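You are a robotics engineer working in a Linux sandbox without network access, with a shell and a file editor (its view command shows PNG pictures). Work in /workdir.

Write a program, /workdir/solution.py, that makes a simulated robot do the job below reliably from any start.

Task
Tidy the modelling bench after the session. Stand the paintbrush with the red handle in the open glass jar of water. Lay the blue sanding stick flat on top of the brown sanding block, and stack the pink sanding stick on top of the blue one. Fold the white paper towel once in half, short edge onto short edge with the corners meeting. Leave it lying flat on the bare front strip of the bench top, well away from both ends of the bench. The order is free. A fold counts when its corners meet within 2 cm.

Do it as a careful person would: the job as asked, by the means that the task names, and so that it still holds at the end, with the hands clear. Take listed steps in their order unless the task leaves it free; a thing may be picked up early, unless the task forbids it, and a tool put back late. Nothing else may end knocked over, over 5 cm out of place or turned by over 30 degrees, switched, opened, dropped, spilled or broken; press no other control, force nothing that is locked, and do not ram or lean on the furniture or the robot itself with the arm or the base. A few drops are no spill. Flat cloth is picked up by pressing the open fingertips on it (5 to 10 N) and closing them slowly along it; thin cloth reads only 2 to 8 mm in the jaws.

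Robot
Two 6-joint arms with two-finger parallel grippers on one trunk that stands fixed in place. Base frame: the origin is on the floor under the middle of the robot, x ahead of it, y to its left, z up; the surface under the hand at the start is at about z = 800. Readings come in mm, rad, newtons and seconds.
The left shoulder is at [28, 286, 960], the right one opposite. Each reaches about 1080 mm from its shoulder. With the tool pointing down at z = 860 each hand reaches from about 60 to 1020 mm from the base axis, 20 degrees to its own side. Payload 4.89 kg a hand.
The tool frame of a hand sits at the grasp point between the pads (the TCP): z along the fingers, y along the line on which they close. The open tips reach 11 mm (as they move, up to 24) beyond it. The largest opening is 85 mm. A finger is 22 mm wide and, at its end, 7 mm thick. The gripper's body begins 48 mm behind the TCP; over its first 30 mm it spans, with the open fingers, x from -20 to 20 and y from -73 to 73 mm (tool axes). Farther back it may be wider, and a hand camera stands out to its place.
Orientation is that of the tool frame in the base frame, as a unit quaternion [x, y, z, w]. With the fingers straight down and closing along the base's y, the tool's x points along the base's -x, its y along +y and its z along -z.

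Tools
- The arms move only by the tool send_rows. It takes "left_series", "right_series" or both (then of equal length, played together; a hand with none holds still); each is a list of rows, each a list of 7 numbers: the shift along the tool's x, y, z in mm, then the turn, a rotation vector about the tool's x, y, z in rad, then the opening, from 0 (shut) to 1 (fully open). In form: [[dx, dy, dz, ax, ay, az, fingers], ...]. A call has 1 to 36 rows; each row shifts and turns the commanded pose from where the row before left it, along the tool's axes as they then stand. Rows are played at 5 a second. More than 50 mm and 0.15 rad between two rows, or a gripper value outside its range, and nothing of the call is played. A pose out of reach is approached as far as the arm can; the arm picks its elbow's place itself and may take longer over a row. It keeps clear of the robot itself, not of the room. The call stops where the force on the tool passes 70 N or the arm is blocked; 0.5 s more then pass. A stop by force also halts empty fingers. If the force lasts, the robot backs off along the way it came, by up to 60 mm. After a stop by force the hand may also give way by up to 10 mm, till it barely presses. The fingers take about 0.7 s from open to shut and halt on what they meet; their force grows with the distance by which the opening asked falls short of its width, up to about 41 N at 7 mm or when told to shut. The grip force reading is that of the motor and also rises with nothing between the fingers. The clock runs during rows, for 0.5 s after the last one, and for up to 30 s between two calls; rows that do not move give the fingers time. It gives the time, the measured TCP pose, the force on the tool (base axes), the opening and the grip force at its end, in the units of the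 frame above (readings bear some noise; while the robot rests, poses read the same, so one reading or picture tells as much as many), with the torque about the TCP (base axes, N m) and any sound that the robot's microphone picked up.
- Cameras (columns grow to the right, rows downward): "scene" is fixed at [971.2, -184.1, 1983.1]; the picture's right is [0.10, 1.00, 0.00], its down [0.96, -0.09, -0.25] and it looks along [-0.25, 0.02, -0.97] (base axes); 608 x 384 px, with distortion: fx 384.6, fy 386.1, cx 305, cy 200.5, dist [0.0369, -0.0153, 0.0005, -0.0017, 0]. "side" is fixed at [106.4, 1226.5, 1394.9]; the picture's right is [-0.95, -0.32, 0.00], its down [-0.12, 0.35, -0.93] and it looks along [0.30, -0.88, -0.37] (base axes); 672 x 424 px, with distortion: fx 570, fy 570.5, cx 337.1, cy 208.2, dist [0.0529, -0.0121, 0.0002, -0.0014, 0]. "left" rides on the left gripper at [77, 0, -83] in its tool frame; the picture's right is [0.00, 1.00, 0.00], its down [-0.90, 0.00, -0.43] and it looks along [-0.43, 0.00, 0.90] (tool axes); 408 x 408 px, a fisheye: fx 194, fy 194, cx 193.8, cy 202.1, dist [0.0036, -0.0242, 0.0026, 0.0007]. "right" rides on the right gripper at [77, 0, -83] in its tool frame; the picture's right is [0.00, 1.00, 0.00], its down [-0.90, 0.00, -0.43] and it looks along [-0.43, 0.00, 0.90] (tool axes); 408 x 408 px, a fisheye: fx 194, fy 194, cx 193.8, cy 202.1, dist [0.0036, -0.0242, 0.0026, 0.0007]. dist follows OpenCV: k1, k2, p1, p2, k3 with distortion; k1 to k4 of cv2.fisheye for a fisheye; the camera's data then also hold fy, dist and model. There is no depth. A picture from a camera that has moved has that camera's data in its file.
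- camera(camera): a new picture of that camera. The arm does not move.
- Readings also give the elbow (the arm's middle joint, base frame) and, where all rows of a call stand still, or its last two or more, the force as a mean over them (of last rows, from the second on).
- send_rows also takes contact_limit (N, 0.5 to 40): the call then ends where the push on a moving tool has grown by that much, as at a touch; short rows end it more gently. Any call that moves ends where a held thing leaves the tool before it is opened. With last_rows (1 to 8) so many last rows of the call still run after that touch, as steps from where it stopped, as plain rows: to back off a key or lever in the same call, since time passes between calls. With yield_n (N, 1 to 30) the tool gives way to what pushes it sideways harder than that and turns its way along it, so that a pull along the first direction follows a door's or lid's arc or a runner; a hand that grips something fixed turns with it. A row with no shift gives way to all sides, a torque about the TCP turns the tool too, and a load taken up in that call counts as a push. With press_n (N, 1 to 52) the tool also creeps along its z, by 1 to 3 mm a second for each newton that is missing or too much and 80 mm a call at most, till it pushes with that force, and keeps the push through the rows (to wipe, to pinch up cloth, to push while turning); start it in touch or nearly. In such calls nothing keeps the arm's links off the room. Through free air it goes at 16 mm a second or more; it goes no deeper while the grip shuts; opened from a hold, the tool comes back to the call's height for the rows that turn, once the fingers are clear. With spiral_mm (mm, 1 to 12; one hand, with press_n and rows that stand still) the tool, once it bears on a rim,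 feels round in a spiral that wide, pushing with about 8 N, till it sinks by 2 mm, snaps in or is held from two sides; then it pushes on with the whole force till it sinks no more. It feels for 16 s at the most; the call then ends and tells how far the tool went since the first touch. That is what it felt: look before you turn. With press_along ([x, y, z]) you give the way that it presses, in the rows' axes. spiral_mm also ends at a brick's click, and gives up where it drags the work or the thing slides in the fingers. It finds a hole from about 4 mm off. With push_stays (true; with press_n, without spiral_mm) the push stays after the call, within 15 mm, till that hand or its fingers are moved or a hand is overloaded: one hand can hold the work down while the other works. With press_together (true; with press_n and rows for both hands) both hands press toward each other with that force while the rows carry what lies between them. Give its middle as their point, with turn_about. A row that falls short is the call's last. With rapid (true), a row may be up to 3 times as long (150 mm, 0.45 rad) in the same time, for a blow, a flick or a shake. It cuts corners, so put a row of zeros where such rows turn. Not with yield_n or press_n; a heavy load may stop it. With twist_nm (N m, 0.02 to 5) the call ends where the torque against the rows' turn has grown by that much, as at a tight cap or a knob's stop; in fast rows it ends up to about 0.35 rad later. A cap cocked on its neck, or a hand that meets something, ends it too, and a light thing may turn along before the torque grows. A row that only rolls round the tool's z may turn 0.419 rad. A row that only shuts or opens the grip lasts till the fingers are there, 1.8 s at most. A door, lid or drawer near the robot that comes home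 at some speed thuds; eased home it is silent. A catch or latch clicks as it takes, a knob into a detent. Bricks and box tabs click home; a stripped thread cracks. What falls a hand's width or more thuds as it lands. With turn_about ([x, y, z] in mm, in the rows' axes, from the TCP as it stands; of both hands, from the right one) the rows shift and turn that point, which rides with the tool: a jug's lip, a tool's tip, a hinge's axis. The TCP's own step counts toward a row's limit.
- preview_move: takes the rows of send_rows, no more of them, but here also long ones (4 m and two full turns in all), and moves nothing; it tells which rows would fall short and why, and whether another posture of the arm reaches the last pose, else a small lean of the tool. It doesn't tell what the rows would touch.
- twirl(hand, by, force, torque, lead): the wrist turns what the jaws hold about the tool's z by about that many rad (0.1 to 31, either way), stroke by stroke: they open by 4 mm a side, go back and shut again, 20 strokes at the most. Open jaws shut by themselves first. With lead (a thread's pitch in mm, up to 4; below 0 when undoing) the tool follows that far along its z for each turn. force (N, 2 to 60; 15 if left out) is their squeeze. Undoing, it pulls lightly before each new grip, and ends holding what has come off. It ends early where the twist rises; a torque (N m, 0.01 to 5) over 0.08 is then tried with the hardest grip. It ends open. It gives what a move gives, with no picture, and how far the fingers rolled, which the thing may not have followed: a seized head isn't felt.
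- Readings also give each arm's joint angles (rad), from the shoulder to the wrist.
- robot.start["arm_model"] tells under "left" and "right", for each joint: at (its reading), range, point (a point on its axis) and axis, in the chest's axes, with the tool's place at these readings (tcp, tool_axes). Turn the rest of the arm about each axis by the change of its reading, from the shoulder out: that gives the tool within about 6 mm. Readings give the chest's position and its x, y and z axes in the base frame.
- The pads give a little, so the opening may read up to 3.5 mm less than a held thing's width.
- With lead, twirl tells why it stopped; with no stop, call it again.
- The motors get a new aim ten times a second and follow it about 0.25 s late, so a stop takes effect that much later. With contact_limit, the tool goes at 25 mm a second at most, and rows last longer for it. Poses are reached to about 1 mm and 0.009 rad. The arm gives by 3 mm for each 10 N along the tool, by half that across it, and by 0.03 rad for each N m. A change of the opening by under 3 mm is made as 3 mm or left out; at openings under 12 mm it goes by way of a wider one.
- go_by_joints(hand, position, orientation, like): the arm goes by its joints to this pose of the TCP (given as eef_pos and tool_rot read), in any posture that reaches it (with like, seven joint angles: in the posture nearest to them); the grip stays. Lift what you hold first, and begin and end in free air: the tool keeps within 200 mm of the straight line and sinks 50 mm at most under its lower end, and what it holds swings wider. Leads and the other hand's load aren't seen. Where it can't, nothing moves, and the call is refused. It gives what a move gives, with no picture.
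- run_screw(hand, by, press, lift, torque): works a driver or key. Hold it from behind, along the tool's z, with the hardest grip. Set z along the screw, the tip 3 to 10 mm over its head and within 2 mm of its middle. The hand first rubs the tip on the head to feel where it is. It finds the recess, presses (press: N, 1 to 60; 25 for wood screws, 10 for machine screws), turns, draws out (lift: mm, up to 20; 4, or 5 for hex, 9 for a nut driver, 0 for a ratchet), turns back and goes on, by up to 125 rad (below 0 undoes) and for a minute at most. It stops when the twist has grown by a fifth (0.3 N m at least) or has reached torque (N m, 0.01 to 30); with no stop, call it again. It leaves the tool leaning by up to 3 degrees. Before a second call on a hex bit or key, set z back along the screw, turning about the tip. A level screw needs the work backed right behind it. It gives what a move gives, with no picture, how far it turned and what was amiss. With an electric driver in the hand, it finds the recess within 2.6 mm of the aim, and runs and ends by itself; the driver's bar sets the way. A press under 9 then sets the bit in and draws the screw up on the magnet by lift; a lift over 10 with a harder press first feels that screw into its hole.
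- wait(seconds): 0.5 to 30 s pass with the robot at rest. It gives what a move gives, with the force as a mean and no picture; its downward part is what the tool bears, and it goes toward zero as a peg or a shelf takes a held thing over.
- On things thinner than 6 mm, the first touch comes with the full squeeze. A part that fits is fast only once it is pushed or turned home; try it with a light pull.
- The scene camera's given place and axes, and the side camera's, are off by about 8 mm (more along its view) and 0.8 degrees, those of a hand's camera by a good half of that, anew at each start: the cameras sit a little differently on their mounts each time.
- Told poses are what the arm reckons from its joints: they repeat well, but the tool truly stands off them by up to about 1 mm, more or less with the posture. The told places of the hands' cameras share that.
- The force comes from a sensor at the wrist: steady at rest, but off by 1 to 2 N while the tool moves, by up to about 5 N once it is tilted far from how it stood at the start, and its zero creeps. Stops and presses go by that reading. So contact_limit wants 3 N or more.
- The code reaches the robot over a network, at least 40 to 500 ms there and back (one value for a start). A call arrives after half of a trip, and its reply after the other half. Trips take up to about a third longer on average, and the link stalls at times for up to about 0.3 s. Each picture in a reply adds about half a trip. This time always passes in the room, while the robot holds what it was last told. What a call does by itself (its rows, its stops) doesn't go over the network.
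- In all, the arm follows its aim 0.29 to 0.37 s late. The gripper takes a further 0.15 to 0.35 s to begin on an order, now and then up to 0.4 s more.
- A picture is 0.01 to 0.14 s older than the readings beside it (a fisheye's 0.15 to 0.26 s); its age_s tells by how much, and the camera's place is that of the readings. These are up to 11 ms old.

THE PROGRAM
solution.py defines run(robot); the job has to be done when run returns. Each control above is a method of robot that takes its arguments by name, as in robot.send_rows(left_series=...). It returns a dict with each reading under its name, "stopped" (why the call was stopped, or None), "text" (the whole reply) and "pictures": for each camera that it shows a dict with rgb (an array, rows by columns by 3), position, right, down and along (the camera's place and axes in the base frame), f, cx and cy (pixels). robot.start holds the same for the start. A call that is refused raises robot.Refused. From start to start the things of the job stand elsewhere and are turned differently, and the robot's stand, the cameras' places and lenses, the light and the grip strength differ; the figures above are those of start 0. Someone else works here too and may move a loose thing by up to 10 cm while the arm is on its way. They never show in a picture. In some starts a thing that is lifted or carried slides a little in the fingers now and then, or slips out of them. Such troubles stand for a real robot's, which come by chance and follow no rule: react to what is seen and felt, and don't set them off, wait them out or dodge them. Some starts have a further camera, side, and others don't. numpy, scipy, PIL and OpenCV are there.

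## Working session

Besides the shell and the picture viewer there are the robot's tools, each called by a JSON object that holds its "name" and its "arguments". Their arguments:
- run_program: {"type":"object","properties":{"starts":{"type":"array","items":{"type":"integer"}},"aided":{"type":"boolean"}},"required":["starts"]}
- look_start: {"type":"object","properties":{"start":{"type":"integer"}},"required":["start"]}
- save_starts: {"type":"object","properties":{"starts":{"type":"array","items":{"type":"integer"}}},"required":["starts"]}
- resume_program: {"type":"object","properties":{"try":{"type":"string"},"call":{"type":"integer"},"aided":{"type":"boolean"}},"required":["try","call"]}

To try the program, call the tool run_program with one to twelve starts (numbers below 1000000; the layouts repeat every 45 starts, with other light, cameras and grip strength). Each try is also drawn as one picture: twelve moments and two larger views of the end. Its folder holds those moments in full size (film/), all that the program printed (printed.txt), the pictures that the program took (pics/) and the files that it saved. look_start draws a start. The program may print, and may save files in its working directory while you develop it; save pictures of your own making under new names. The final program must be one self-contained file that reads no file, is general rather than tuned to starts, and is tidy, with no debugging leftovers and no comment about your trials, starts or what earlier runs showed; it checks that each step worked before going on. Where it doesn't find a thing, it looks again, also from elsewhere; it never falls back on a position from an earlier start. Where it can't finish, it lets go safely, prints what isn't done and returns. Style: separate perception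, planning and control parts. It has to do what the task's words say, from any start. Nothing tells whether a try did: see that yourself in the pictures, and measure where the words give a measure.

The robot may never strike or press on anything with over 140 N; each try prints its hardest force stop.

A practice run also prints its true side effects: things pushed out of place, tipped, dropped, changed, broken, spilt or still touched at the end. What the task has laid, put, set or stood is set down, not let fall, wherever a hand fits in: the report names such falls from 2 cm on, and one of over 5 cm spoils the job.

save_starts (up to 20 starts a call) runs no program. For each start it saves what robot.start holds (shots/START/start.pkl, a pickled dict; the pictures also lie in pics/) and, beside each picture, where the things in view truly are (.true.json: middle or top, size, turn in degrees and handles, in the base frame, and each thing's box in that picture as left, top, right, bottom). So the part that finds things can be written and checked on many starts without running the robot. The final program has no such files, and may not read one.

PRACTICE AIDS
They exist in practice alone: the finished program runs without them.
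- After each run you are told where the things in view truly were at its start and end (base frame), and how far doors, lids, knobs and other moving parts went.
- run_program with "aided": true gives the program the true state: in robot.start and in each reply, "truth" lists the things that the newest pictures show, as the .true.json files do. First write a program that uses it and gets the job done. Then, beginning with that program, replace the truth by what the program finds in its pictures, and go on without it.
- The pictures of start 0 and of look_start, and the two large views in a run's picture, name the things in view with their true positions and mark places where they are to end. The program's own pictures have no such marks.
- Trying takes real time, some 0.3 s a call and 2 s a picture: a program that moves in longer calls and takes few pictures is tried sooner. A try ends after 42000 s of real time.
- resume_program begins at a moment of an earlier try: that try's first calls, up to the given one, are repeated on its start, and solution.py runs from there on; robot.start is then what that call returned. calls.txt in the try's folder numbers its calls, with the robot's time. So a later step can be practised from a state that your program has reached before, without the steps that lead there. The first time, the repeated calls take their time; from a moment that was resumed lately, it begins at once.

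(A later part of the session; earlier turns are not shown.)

```bash
cd /workdir; ls; wc -l src/* solution.py; ls runs | tail -20
```

```text
dev
keep
pics
runs
shots
solution.py
src
start0
view
   143 src/a_common.py
   125 src/b_eyes.py
   216 src/b_shapes.py
    88 src/b_view.py
   147 src/c_kin.py
   337 src/c_plan.py
   110 src/d_control.py
   382 src/e_job.py
  1601 solution.py
  3149 total
009_start7
009_start8
010_start0
010_start5
010_start7
011_start0
011_start2
011_start28
012_start0
012_start10
012_start2
012_start28
012_start3
012_start5
013_start2
014_start2
015_start2
016_start2
017_start2
018_start2
```

```bash
cd /workdir; cat src/e_job.py
```

```text
# ======================================================================================
# 5. The job
# ======================================================================================

THINGS = {"blue": "blue sanding stick", "pink": "pink sanding stick", "block": "sanding block",
          "towel": "paper towel", "brush": "red brush", "jar": "jar"}
LOOKOUTS = [(0, y) for y in (-480, -220, 50, 320, 580)] + [(260, y) for y in (-280, 50, 380)]  # in the bench's frame
ATTEMPTS = 9


class Job:
    """Each step returns True once it has seen that its part of the job is done, and works on it otherwise."""

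    def __init__(self, robot):
        self.planner = Planner(robot.start)
        self.hands = Hands(robot, self.planner)
        self.eyes = Eyes(robot)
        self.first_views = [self.eyes.view(camera, picture, robot.start) for camera, picture in robot.start["pictures"].items()]
        self.seen = {}        # the things' frames, as long as they can be trusted
        self.last_seen = {}   # where to begin looking for a thing again
        self.touched = set()  # things that a setback may have moved
        self.holding = None   # hand, thing and grasp
        self.fold_place = None
        self.setbacks = 0

    # ---- knowing where things are

    def look(self, *cameras):
        return [self.eyes.look(camera, self.hands.state) for camera in cameras]

    def note(self, name, pose):
        if pose is None:
            self.seen.pop(name, None)
            return
        self.seen[name], self.last_seen[name] = pose, apply(pose, SHAPES[name].middle)
        if name == "jar":
            self.planner.jar = pose
        if name == "brush":
            self.planner.brush_in_jar = stands(pose)

    def survey(self):
        """Finds the bench, calibrates the hands' cameras on the mat and looks for all things."""
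        planner, hands, eyes = self.planner, self.hands, self.eyes
        if self.setbacks:
            ahead = 450 + 50 * (self.setbacks % 3)
            hands.travel({hand: frame((ahead, planner.arms[hand].side * 250, BENCH_Z + 330), tool_axes(np.pi, 0.3)) for hand in HANDS})
            self.first_views = self.look("scene", *HANDS)
        planner.bench = eyes.rough_bench(self.first_views)
        if planner.bench is None:
            raise Trouble("the cutting mat is not in view")
        views = {hand: [] for hand in HANDS}
        for swing, x, height in ((0.2, 190, 230), (2.1, 160, 160), (-1.7, 160, 160)):
            hands.travel({hand: tool_at(apply(planner.bench, (x, MAT_ON_BENCH[1] + side * 180, height)), tool_axes(np.pi - side * swing))
                          for hand, side in zip(HANDS, (1, -1))}, FULL_OPENING)
            for hand in HANDS:
                views[hand] += self.look(hand)
        eyes.calibrate(views, planner.bench)
        planner.bench = eyes.bench
        hands.travel({hand: planner.viewpoint(hand, apply(planner.bench, (0, y, 0)), 250) for hand, y in zip(HANDS, (380, -330))})
        views = views["left"] + views["right"] + self.look(*HANDS)
        for name in THINGS:
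            self.note(name, eyes.search(name, views))
        return True

    def inspect(self, point):
        """Two views of a place, from the hand on its side."""
        hand = "left" if point[1] > self.planner.bench[1, 3] + 60 else "right"
        self.hands.make_room(hand)
        views = []
        for swing in (0.8, -0.8):
            self.hands.travel({hand: self.planner.viewpoint(hand, point, 170, np.pi + swing)}, FULL_OPENING)
            views += self.look(hand)
        return views

    def where(self, name):
        """A thing's frame. If it is not known, the thing is looked for: where it was last, then all over the bench."""
        places = list(apply(self.planner.bench, np.c_[LOOKOUTS, np.zeros(len(LOOKOUTS))]))
        if name in self.last_seen:
            places = [self.last_seen[name]] + sorted(places, key=lambda place: np.linalg.norm(place - self.last_seen[name]))
        for place in places:
            if name in self.seen:
                break
            with suppress(NoWay):
                views = self.inspect(place)
                self.note(name, self.eyes.brush(views, place, self.planner.jar) if name == "brush" else self.eyes.search(name, views, place))
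        if name not in self.seen:
            raise Lost(f"the {THINGS[name]} cannot be found")
        return self.seen[name]

    def confirm(self, name, views):
        """Refines a thing's frame from close by; it must be where it was thought to be."""
        before = self.seen[name]
        pose = self.eyes.track(name, views, before)
        self.note(name, pose)
        if pose is None or shift_between(before, pose) > 18:
            self.touched.add(name)
            raise Trouble(f"the {THINGS[name]} is not where it was")
        return pose

    def others(self, name):
        """Points that cover all known things but this one."""
        return np.concatenate([top_points(other, pose) for other, pose in self.seen.items() if other != name] + [np.zeros((0, 3))])

    def relays(self, name):
        return self.planner.relays(HANDLINGS[name], -1 if name == "brush" else 1, self.others(name))

    # ---- taking up and laying down

    def take(self, name, finish, relays):
        """Picks a thing up so that finish can be done. Returns the hand, or None if it only got as far as a relay."""
        handling, hands = HANDLINGS[name], self.hands
        hand, approach, grasp, relay = self.planner.errand(
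            handling, self.where(name), self.others(name), finish, relays, min(self.setbacks, 4) / 2)
        self.touched.add(name)
        hands.make_room(hand)
        hands.travel({hand: raised(self.seen[name] @ approach, 75)}, handling.opening + 10)
        hands.line({hand: raised(self.confirm(name, self.look(hand)) @ approach, 20)}, opening=handling.opening)
        thing = self.confirm(name, self.look(hand))
        self.reach_down(hand, handling, thing @ approach)
        hands.grip([hand], handling.squeeze, 3)
        if not self.grips(hand, name):
            raise Trouble(f"the fingers missed the {THINGS[name]}")
        self.holding = hand, name, shifted(grasp, UP * (inverse(thing) @ hands.pose(hand) - approach)[2, 3])
        self.note(name, None)
        hands.line({hand: raised(hands.pose(hand), 30)}, step=12)
        self.check_grasp()
        if relay is None:
            return hand
        self.lay_down(relay)
        return None

    def reach_down(self, hand, handling, goal):
        """Brings the open fingers to goal; its height is taken from a touch on what the thing lies on."""
        hands = self.hands
        # Shutting, the fingertips swing forward, so they have to begin this much above the touch.
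        rise = (tip_reach(handling.opening) - tip_reach(handling.width)) * goal[2, 2] + handling.spare
        hands.line({hand: raised(goal, 16)})
        touched = hands.feel(hand, raised(goal, -rise - 4), step=3.5)
        error = hands.pose(hand)[2, 3] + rise - goal[2, 3]
        if error > 5:
            raise Trouble("a finger came down on something")
        hands.line({hand: raised(hands.pose(hand), rise - (0 if touched else error))})

    def grips(self, hand, name):
        handling = HANDLINGS[name]
        return handling.squeeze + 0.8 < self.hands.width(hand) < handling.width + 4

    def check_grasp(self, view=None):
        """Makes sure that the thing is still in the fingers, and returns how it lies there now."""
        hand, name, grasp = self.holding
        grasp = self.eyes.held(name, view or self.look(hand)[0], grasp) if self.grips(hand, name) else None
        if grasp is None:
            raise Trouble(f"the {THINGS[name]} is not safely in the fingers")
        self.holding = hand, name, grasp
        return grasp

    def lay_down(self, place):
        hand, name, grasp = self.holding
        self.hands.travel({hand: raised(place @ grasp, 25)}, load=HANDLINGS[name].load(grasp))
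        self.check_grasp()
        self.release(place)

    def release(self, place):
        """Lowers the held thing until it bears on place, lets go and looks how it lies."""
        hands, (hand, name, grasp) = self.hands, self.holding
        goal = place @ grasp
        hands.line({hand: raised(goal, 14)}, step=10)
        if not hands.feel(hand, raised(goal, -9)):
            raise Trouble(f"nothing bears the {THINGS[name]}")
        if hands.pose(hand)[2, 3] > goal[2, 3] + 3:
            # It has touched with one end only; a firmer push turns it flat in the fingers.
            hands.feel(hand, raised(goal, -1), 6.0)
        hands.grip([hand], HANDLINGS[name].width + 15)
        self.holding = None
        self.last_seen[name] = place[:3, 3]
        hands.line({hand: raised(hands.pose(hand), 70)}, opening=60)
        self.note(name, self.eyes.track(name, self.look(hand), place))

    def move_aside(self, name):
        """Lays a thing on a free place of the front strip."""
        relays = self.relays(name)

        def finish(hand, grasps):
            return self.planner.best_place(hand, HANDLINGS[name], grasps, relays)

        hand = self.take(name, lambda hand, grasps: finish(hand, grasps)[0], [])
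        self.lay_down(finish(hand, [self.holding[2]])[1][0])

    # ---- the sticks

    def stack_sticks(self):
        block, pink = self.where("block"), self.where("pink")
        if "blue" not in self.seen and rests_on(pink, block, BLOCK[2] + STICK[2], 35, 20):
            return True  # only the blue stick, hidden under it, can hold the pink one at this height
        blue = self.where("blue")
        if rests_on(blue, block, BLOCK[2], 22, 14):
            if stacked(pink, blue):
                return True
            self.stack("pink", "blue", places_on_stick)
        elif apart(pink, block) < 110 or apart(pink, blue) < 60 and pink[2, 3] > blue[2, 3] + 2:
            self.move_aside("pink")
        else:
            self.stack("blue", "block", places_on_block)
        return False

    def stack(self, name, base, places_on):
        hands, planner = self.hands, self.planner

        def best_place(hand, grasps, near=None):
            places = [(cost, place) for cost, place in places_on(self.seen[base])
                      if near is None or abs(wrap(yaw_of(place) - yaw_of(near))) < 0.2]
            return planner.best_place(hand, STICK_HANDLING, grasps, places)

        hand = self.take(name, lambda hand, grasps: best_place(hand, grasps)[0], self.relays(name))
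        if hand is None:
            return
        grasp = self.holding[2]
        place = best_place(hand, [grasp])[1][0]
        hands.travel({hand: planner.beside(hand, place @ grasp, SHAPES[base].width)}, load=STICK_HANDLING.load(grasp))
        view, = self.look(hand)
        grasp = self.check_grasp(view)
        self.touched |= {"block", "blue"}
        self.confirm(base, [view])
        place = best_place(hand, [grasp], place)[1][0]
        hands.line({hand: raised(place @ grasp, 25)}, step=20)
        self.check_grasp()
        self.release(place)

    # ---- the towel

    def fold_towel(self):
        hands, planner = self.hands, self.planner
        if self.fold_place is not None and self.towel_is_folded(self.inspect(self.fold_place[:3, 3])):
            return True
        towel = self.where("towel")
        for name in LONG_THINGS:
            if name in self.seen and np.all(np.abs(apply(inverse(towel), top_points(name, self.seen[name])))
                                            < np.array((*TOWEL[:2], 40)) / 2, 1).any():
                self.move_aside(name)
                return False
        self.touched.add("towel")
        aim = frame((PINCH_AIM, 0, 0))
        hands.travel(towel_grips(towel @ aim, 130), PINCH_OPENING)
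        crease = self.confirm("towel", self.look(*HANDS)) @ aim
        hands.line(towel_grips(crease, 60, PINCH_OPENING))
        if shift_between(crease, self.confirm("towel", self.look(*HANDS)) @ aim) > 5:
            return False
        hands.line(towel_grips(crease, 8, PINCH_OPENING), step=12)
        # Each new pinch gathers more of the towel, so that less of it hangs.
        hang = next((hang for hang in (115, 101, 92) if hands.pinch()), None)
        if hang is None:
            raise Trouble("the fingers get no hold on the towel")
        self.note("towel", None)
        self.fold_place = level_frame(planner.bench[0, 3] + 25, crease[1, 3], BENCH_Z, yaw_of(crease))
        self.lay_fold(fold_paths(self.fold_place, hang))
        hands.line(towel_grips(self.fold_place, 130), step=35, opening=70)
        return self.towel_is_folded(self.look(*HANDS))

    def lay_fold(self, paths):
        """Lifts the pinched towel, lays it down along the paths and draws the fingers off it."""
        hands = self.hands

        def at_height(z):
            return {hand: raised(hands.pose(hand), z - hands.pose(hand)[2, 3]) for hand in HANDS}

        try:
            hands.line(at_height(paths["left"][0][2, 3]), step=17)
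            hands.line({hand: path[0] for hand, path in paths.items()}, step=17)
            if not hands.hold_cloth():
                raise Trouble("a hand has lost its hold on the towel")
            hands.follow({hand: in_rows(path, 8) for hand, path in paths.items()})
        except Trouble:
            hands.line(at_height(BENCH_Z + 40), step=10)
            raise
        hands.grip(HANDS, 14)
        hands.line({hand: shifted(path[-1], self.fold_place[:3, :3] @ (30, 0, 22)) for hand, path in paths.items()}, step=10)

    def towel_is_folded(self, views):
        return self.eyes.folded_towel(views, self.fold_place) is not None

    # ---- the brush

    def stand_brush(self):
        hands, planner = self.hands, self.planner
        self.where("jar")
        if stands(self.where("brush")):
            return True
        hand = self.take("brush", lambda hand, grasps: planner.dip_heading(hand, grasps)[0], self.relays("brush"))
        if hand is None:
            return False
        heading = planner.dip_heading(hand, [self.holding[2]])[1][0]

        def stage(index):
            return brush_in_jar(planner.jar, heading, *DIP_STAGES[index]) @ self.holding[2]

        hands.travel({hand: stage(0)}, load=BRUSH_HANDLING.load(self.holding[2]))
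        self.check_grasp()
        hands.line({hand: stage(1)})
        view, = self.look(hand)
        self.check_grasp(view)
        self.confirm("jar", [view])
        self.touched.add("jar")
        self.last_seen["brush"] = planner.jar[:3, 3]
        hands.line({hand: stage(1)})
        for index in (2, 3):
            if hands.feel(hand, stage(index), step=5):
                raise Trouble("the brush has met the jar's side")
        if not hands.feel(hand, stage(4)):
            hands.feel_down(hand, 9, 3.0)
        hands.grip([hand], 20, 2)
        self.holding, planner.brush_in_jar = None, True
        hands.withdraw(hand, 70)
        self.note("brush", self.eyes.standing_brush(self.look(hand), planner.jar))
        return "brush" in self.seen

    # ---- setbacks

    def work(self, step):
        """Repeats a step until it is done; tells whether it is."""
        self.setbacks = 0
        for _ in range(ATTEMPTS):
            self.touched = set()
            try:
                if step():
                    return True
            except Lost as lost:
                print(lost)
                return False
            except Trouble as trouble:
                print("Setback:", trouble)
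                self.setbacks += 1
                self.recover()
        return False

    def recover(self):
        """Empties the hands, lifts them, and forgets where the things are that may have moved."""
        for name in self.touched:
            self.note(name, None)
        if self.holding is not None:
            hand, name, _ = self.holding
            self.last_seen[name] = self.hands.pose(hand)[:3, 3]
            for rescue in (self.lay_aside, self.lay_below):
                if self.holding is not None and self.grips(hand, name):
                    with suppress(Trouble):
                        rescue()
            self.holding = None
        for hand in HANDS:
            with suppress(Trouble):
                if self.hands.width(hand) < 25:
                    self.hands.grip([hand], 35)
                if self.hands.pose(hand)[2, 3] < BENCH_Z + 150:
                    self.hands.withdraw(hand, 60)

    def lay_aside(self):
        hand, name, grasp = self.holding
        cost, place = self.planner.best_place(hand, HANDLINGS[name], [grasp], self.relays(name))
        if np.isfinite(cost[0]):
            self.hands.travel({hand: raised(place[0] @ grasp, 25)}, load=HANDLINGS[name].load(grasp))
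            self.release(place[0])

    def lay_below(self):
        """The last resort: the held thing is lowered until it touches, wherever that is."""
        hand = self.holding[0]
        self.hands.feel(hand, raised(self.hands.pose(hand), BENCH_Z + 15 - self.hands.pose(hand)[2, 3]), step=5)


def run(robot):
    job = Job(robot)
    steps = {"stacking the sanding sticks on the block": job.stack_sticks,
             "folding the paper towel": job.fold_towel,
             "standing the red brush in the jar": job.stand_brush}
    undone = list(steps)
    if job.work(job.survey):
        for step in steps.values():
            job.work(step)
        # Later steps, or someone else, may have disturbed earlier ones: everything is looked at afresh.
        job.seen.clear()
        undone = [title for title, step in steps.items() if not job.work(step)]
    for hand in HANDS:
        with suppress(Trouble):
            job.hands.travel({hand: job.planner.home(hand)}, FULL_OPENING)
    print("Not done: " + "; ".join(undone) if undone else "The bench is tidy.")
```

```bash
cd /workdir; cat src/a_common.py src/b_view.py src/d_control.py
```

```text
"""Tidies the modelling bench: stacks the sanding sticks, folds the towel, stands the brush in the jar.

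Lengths are in mm, angles in rad. A "frame" is a 4 x 4 pose in the robot's base frame.
Parts: 1 dimensions and geometry, 2 perception, 3 planning, 4 control, 5 the job.
"""
import itertools
from contextlib import suppress

import cv2
import numpy as np
from scipy import ndimage
from scipy.spatial.transform import Rotation, Slerp

# ======================================================================================
# 1. Dimensions and geometry
# ======================================================================================

HANDS = ("left", "right")
UP = np.array([0.0, 0.0, 1.0])
BENCH_Z = 800.0

# Length, width and height. A thing's frame lies in the middle of its underside, x along it.
MAT = (331.0, 484.0, 2.0)
BLOCK = (110.0, 62.0, 30.0)
STICK = (140.0, 19.0, 8.0)
TOWEL = (278.0, 155.0, 1.0)
JAR_RADIUS, JAR_HEIGHT, JAR_FLOOR = 30.0, 74.0, 3.0
# The brush's frame lies in the tip of the bristles; its handle runs along -x.
BRUSH_LENGTH, BRUSH_RADIUS = 187.0, 4.0

# The bench's frame lies in the middle of its bare front strip and is found from the cutting mat.
MAT_ON_BENCH = (328.0, 51.0, 0.0)
BENCH_AREA = ((-170.0, 500.0), (-760.0, 760.0))  # where loose things are looked for
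STRIP_HALF = (130.0, 600.0)
KEEP_OUT = [  # boxes in the bench's frame: lowest corner, highest corner
    ((245, -1000, 0), (700, -465, 360)),    # spray booth
    ((440, -190, 435), (700, 60, 540)),     # panel lamp
    ((270, 490, 370), (470, 700, 600)),     # desk lamp
    ((-180, -900, 0), (60, -760, 110)),     # vice
    ((505, -470, 0), (700, 900, 130)),      # bottles and paint rack
    ((385, 395, 0), (470, 480, 175)),       # water bottle
    ((245, 600, 0), (400, 760, 100)),       # paint shaker
]
STAND = [((-90, -550, 700), (190, 550, 800)), ((-95, -40, 800), (-15, 40, 2000))]  # base frame

FULL_OPENING = 85.0
FINGER_HALF_WIDTH = 11.0


def frame(position=(0, 0, 0), rotation=None):
    result = np.eye(4)
    result[:3, 3] = position
    if rotation is not None:
        result[:3, :3] = rotation
    return result


def turn(rotation_vector):
    return Rotation.from_rotvec(rotation_vector).as_matrix()


def level_frame(x, y, z, yaw=0.0):
    return frame((x, y, z), turn(UP * yaw))


def shifted(pose, shift):
    return frame(pose[:3, 3] + shift, pose[:3, :3])


def raised(pose, height):
    return shifted(pose, UP * height)


def apply(pose, points):
    return np.asarray(points, float) @ pose[:3, :3].T + pose[:3, 3]


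def inverse(pose):
    return frame(-pose[:3, :3].T @ pose[:3, 3], pose[:3, :3].T)


def yaw_of(pose):
    return np.arctan2(pose[1, 0], pose[0, 0])


def wrap(angle, period=2 * np.pi):
    return (angle + period / 2) % period - period / 2


def unit(vector):
    return vector / (np.linalg.norm(vector, axis=-1, keepdims=True) + 1e-12)


def apart(a, b):
    """The level distance between two frames."""
    return float(np.linalg.norm(a[:2, 3] - b[:2, 3]))


def footprint(size, spacing=10.0):
    """Points that cover the underside of a thing."""
    xs, ys = (np.linspace(-side / 2, side / 2, int(side / spacing) + 2) for side in size[:2])
    return np.array([(x, y, 0.0) for x in xs for y in ys])


def box_distance(points, box):
    low, high = np.array(box, float)
    return np.linalg.norm(np.maximum(np.maximum(low - points, points - high), 0), axis=-1)


def tool_axes(yaw, lean=0.0):
    """Fingers down with the camera towards yaw; lean swings the fingertips the same way."""
    return turn(UP * yaw) @ turn((0, -lean, 0)) @ np.diag([1.0, -1.0, -1.0])


def tip_reach(opening):
    """How far the fingertips stand beyond the TCP: they swing forward as the jaws shut."""
    link = 57.15
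    return 24.0 - link + np.sqrt(link ** 2 - (opening / 2 - 5.0) ** 2)


def tool_at(tip, axes, opening=0.0):
    """The tool's frame that puts the point between the fingertips at tip."""
    return frame(np.asarray(tip, float) - axes[:, 2] * tip_reach(opening), axes)


def brush_in_jar(jar, heading, offset, height, slant):
    """The brush's frame when it slants towards heading, its tip offset from the jar's axis and at height."""
    around = turn(UP * heading)
    return frame(jar[:3, 3] + around @ (offset, 0, height), around @ turn((0, np.pi / 2 - slant, 0)))


class Trouble(Exception):
    """A step did not work; the job looks again and tries anew."""


class NoWay(Trouble):
    """The arms cannot get there."""


class Lost(Trouble):
    """A thing is nowhere on the bench."""


# ======================================================================================
# 2. Perception
# ======================================================================================

def tool_pose(state, hand):
    return frame(state[hand + "_eef_pos"], Rotation.from_quat(state[hand + "_tool_rot"]).as_matrix())


def camera_pose(picture):
    axes = np.column_stack([picture["right"], picture["down"], picture["along"]])
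    return frame(picture["position"], Rotation.from_matrix(axes).as_matrix())


def nudges(steps):
    """A stack of frames from rows of a shift and a rotation vector."""
    frames = np.tile(np.eye(4), (len(steps), 1, 1))
    frames[:, :3, :3], frames[:, :3, 3] = turn(steps[:, 3:]), steps[:, :3]
    return frames


def sample(image, pixels):
    return cv2.remap(image, pixels, None, cv2.INTER_LINEAR, borderMode=cv2.BORDER_REPLICATE)


class View:
    """A picture, the camera's pose and lens, and which of its pixels show the room."""

    def __init__(self, picture, pose, tool=None, opening=None):
        self.pose, self.tool = pose, tool
        self.focal = np.array([picture["f"], picture.get("fy", picture["f"])], np.float32)
        self.centre = np.array([picture["cx"], picture["cy"]], np.float32)
        self.dist = np.array(picture.get("dist", np.zeros(5)), np.float32)
        self.fisheye = picture.get("model") == "fisheye"
        rgb = np.asarray(picture["rgb"], np.float32)
        # In logarithms, the contrast between two colours depends neither on exposure nor on a colour cast.
        self.colours = np.log(cv2.GaussianBlur(rgb, (0, 0), 0.7) + 12.0)
        self.tints = {}
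        self.hidden = np.zeros(rgb.shape[:2], np.uint8)
        if tool is not None:
            self.hide_gripper(rgb.max(2), opening)

    def hide_gripper(self, brightness, opening):
        """Marks the fingertips, all that is dark behind them, and the corners that the lens leaves black."""
        for side in (-1, 1):
            corners = [(x, side * (opening / 2 + y), tip_reach(opening) + z) for x in (-11, 12) for y in (1, 9) for z in (1, -38)]
            pixels = self.pixels(apply(inverse(self.pose) @ self.tool, corners))
            cv2.fillConvexPoly(self.hidden, cv2.convexHull(np.int32(pixels)), 1)
        rows, columns = np.indices(self.hidden.shape)
        dark = ndimage.uniform_filter(brightness, 3) < 0.33 * np.percentile(brightness, 85)
        self.hidden[dark & (rows > pixels[:, 1].min())] = 1
        self.hidden[np.hypot(columns - self.centre[0], rows - self.centre[1]) > 0.51 * len(rows)] = 1
        self.hidden = cv2.dilate(self.hidden, np.ones((3, 3), np.uint8))

    def pixels(self, points):
        """Where points, given in the camera's frame, show in the picture."""
        across, depth = points[..., :2], points[..., 2:]
        if self.fisheye:
            radius = np.hypot(across[..., :1], across[..., 1:]) + 1e-6
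            angle = np.minimum(np.arctan2(radius, depth), 1.5)
            bent = across * (angle * np.polyval(np.r_[self.dist[3::-1], np.float32(1)], angle * angle) / radius)
        else:
            k1, k2, p1, p2, k3 = self.dist
            x, y = np.moveaxis(np.clip(across / np.maximum(depth, 1.0), -1.3, 1.3), -1, 0)
            square = x * x + y * y
            scale = 1 + square * (k1 + square * (k2 + square * k3)) + 2 * (p1 * y + p2 * x)
            bent = np.stack([x * scale + p2 * square, y * scale + p1 * square], -1)
        return np.float32(bent * self.focal + self.centre)

    def tinted(self, tint):
        """The picture as one weighted sum of its channels."""
        if tint not in self.tints:
            self.tints[tint] = self.colours @ np.float32(tint)
        return self.tints[tint]

    def shows(self, pixels):
        return cv2.remap(self.hidden, pixels, None, cv2.INTER_NEAREST, borderValue=1) == 0

    def colours_at(self, points):
        """The colours of those points in the room that are not hidden."""
        pixels = self.pixels(apply(inverse(self.pose), points)[None])
        return sample(self.colours, pixels)[self.shows(pixels)]

    def white(self, point):
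        """The colour of the white bench around a point."""
        colours = self.colours_at(footprint((400, 400), 16) + (point[0], point[1], BENCH_Z))
        if len(colours) == 0:
            return np.full(3, np.nan)
        return np.median(colours[colours[:, 1] >= np.percentile(colours[:, 1], 65)], 0)
# ======================================================================================
# 4. Control
# ======================================================================================

class Hands:
    """Moves the arms along tracks of tool frames and works the grippers."""

    def __init__(self, robot, planner):
        self.robot, self.planner = robot, planner
        self.state = robot.start
        self.asked = {hand: min(self.width(hand), FULL_OPENING) for hand in HANDS}

    def pose(self, hand):
        return tool_pose(self.state, hand)

    def width(self, hand):
        return self.state[hand + "_grip_width"]

    def play(self, tracks, openings=None, **options):
        """Plays a track for each given hand, together, while the openings change evenly. Tells why it stopped."""
        count = max(len(track) for track in tracks.values())
        grips = {hand: np.linspace(self.asked[hand], (openings or {}).get(hand, self.asked[hand]), count + 1)[1:]
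                 for hand in tracks}
        for first in range(0, count, 36):
            rows = {hand + "_series": [] for hand in tracks}
            for hand, track in tracks.items():
                before = self.pose(hand)
                for index in range(first, min(first + 36, count)):
                    after = track[min(index, len(track) - 1)]
                    self.asked[hand] = grips[hand][index]
                    rows[hand + "_series"].append(row_between(before, after, self.asked[hand]))
                    before = after
            try:
                self.state = self.robot.send_rows(**rows, **options)
            except self.robot.Refused as refusal:
                raise Trouble(f"a move was refused: {refusal}") from refusal
            if self.state["stopped"]:
                return self.state["stopped"]
        return None

    def follow(self, tracks, openings=None):
        """Plays tracks through free air and makes sure that the hands have arrived."""
        stopped = self.play(tracks, openings)
        if stopped:
            raise Trouble(stopped)
        for hand, track in tracks.items():
            if np.linalg.norm(self.pose(hand)[:3, 3] - track[-1][:3, 3]) > 8:
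                raise Trouble(f"the {hand} hand fell short")

    def straight(self, hand, goal, step):
        track = glide(self.pose(hand), goal, step)
        if not self.planner.can_follow(hand, track):
            raise NoWay(f"the {hand} hand cannot go straight there")
        return track

    def line(self, goals, step=25.0, opening=None):
        """Straight moves of one hand or both."""
        self.follow({hand: self.straight(hand, goal, step) for hand, goal in goals.items()},
                    None if opening is None else dict.fromkeys(goals, opening))

    def travel(self, goals, opening=None, load=None):
        """Takes hands to far poses over the things on the bench; load is what a single hand carries."""
        widest = max([opening or 0.0] + [self.width(hand) for hand in goals])
        for tracks in self.planner.routes({hand: self.pose(hand) for hand in HANDS}, goals, widest, load):
            self.follow(tracks, None if opening is None else dict.fromkeys(tracks, opening))

    def make_room(self, hand):
        """Sends the other hand home."""
        other = other_hand(hand)
        if apart(self.pose(other), self.planner.home(other)) > 30:
            self.travel({other: self.planner.home(other)})

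    def grip(self, hands, opening, rows=1):
        self.follow({hand: [self.pose(hand)] * rows for hand in hands}, dict.fromkeys(hands, opening))

    def pinch(self):
        """Both hands press their open fingertips on the cloth under them and shut them slowly; tells whether both hold it."""
        for rows, opening in ((8, PINCH_OPENING), (12, 0.0)):
            tracks = {hand: [self.pose(hand) @ frame((0.025 * row * (opening == 0), 0, 0)) for row in range(1, rows + 1)]
                      for hand in HANDS}
            stopped = self.play(tracks, dict.fromkeys(HANDS, opening), press_n=8.0)
            if stopped:
                raise Trouble(stopped)
        return self.hold_cloth()

    def hold_cloth(self):
        return all(0.5 < self.width(hand) < 12 for hand in HANDS)

    def feel(self, hand, goal, force=3.5, step=2.5):
        """Goes slowly towards goal until the hand touches something; tells whether it did."""
        stopped = self.play({hand: self.straight(hand, goal, step)}, contact_limit=force)
        if stopped and "as much as was asked" not in stopped:
            raise Trouble(stopped)
        return bool(stopped)

    def feel_down(self, hand, depth, force=3.5):
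        return self.feel(hand, raised(self.pose(hand), -depth), force)

    def withdraw(self, hand, opening):
        """Draws an empty hand out backwards from what it has let go, and lifts it."""
        self.line({hand: backed_off(self.pose(hand), 45)}, step=15)
        self.line({hand: raised(self.pose(hand), 45)}, opening=opening)


def row_between(before, after, opening):
    step = inverse(before) @ after
    return [*map(float, step[:3, 3]), *map(float, Rotation.from_matrix(step[:3, :3]).as_rotvec()),
            float(np.clip(opening / FULL_OPENING, 0, 1))]
```

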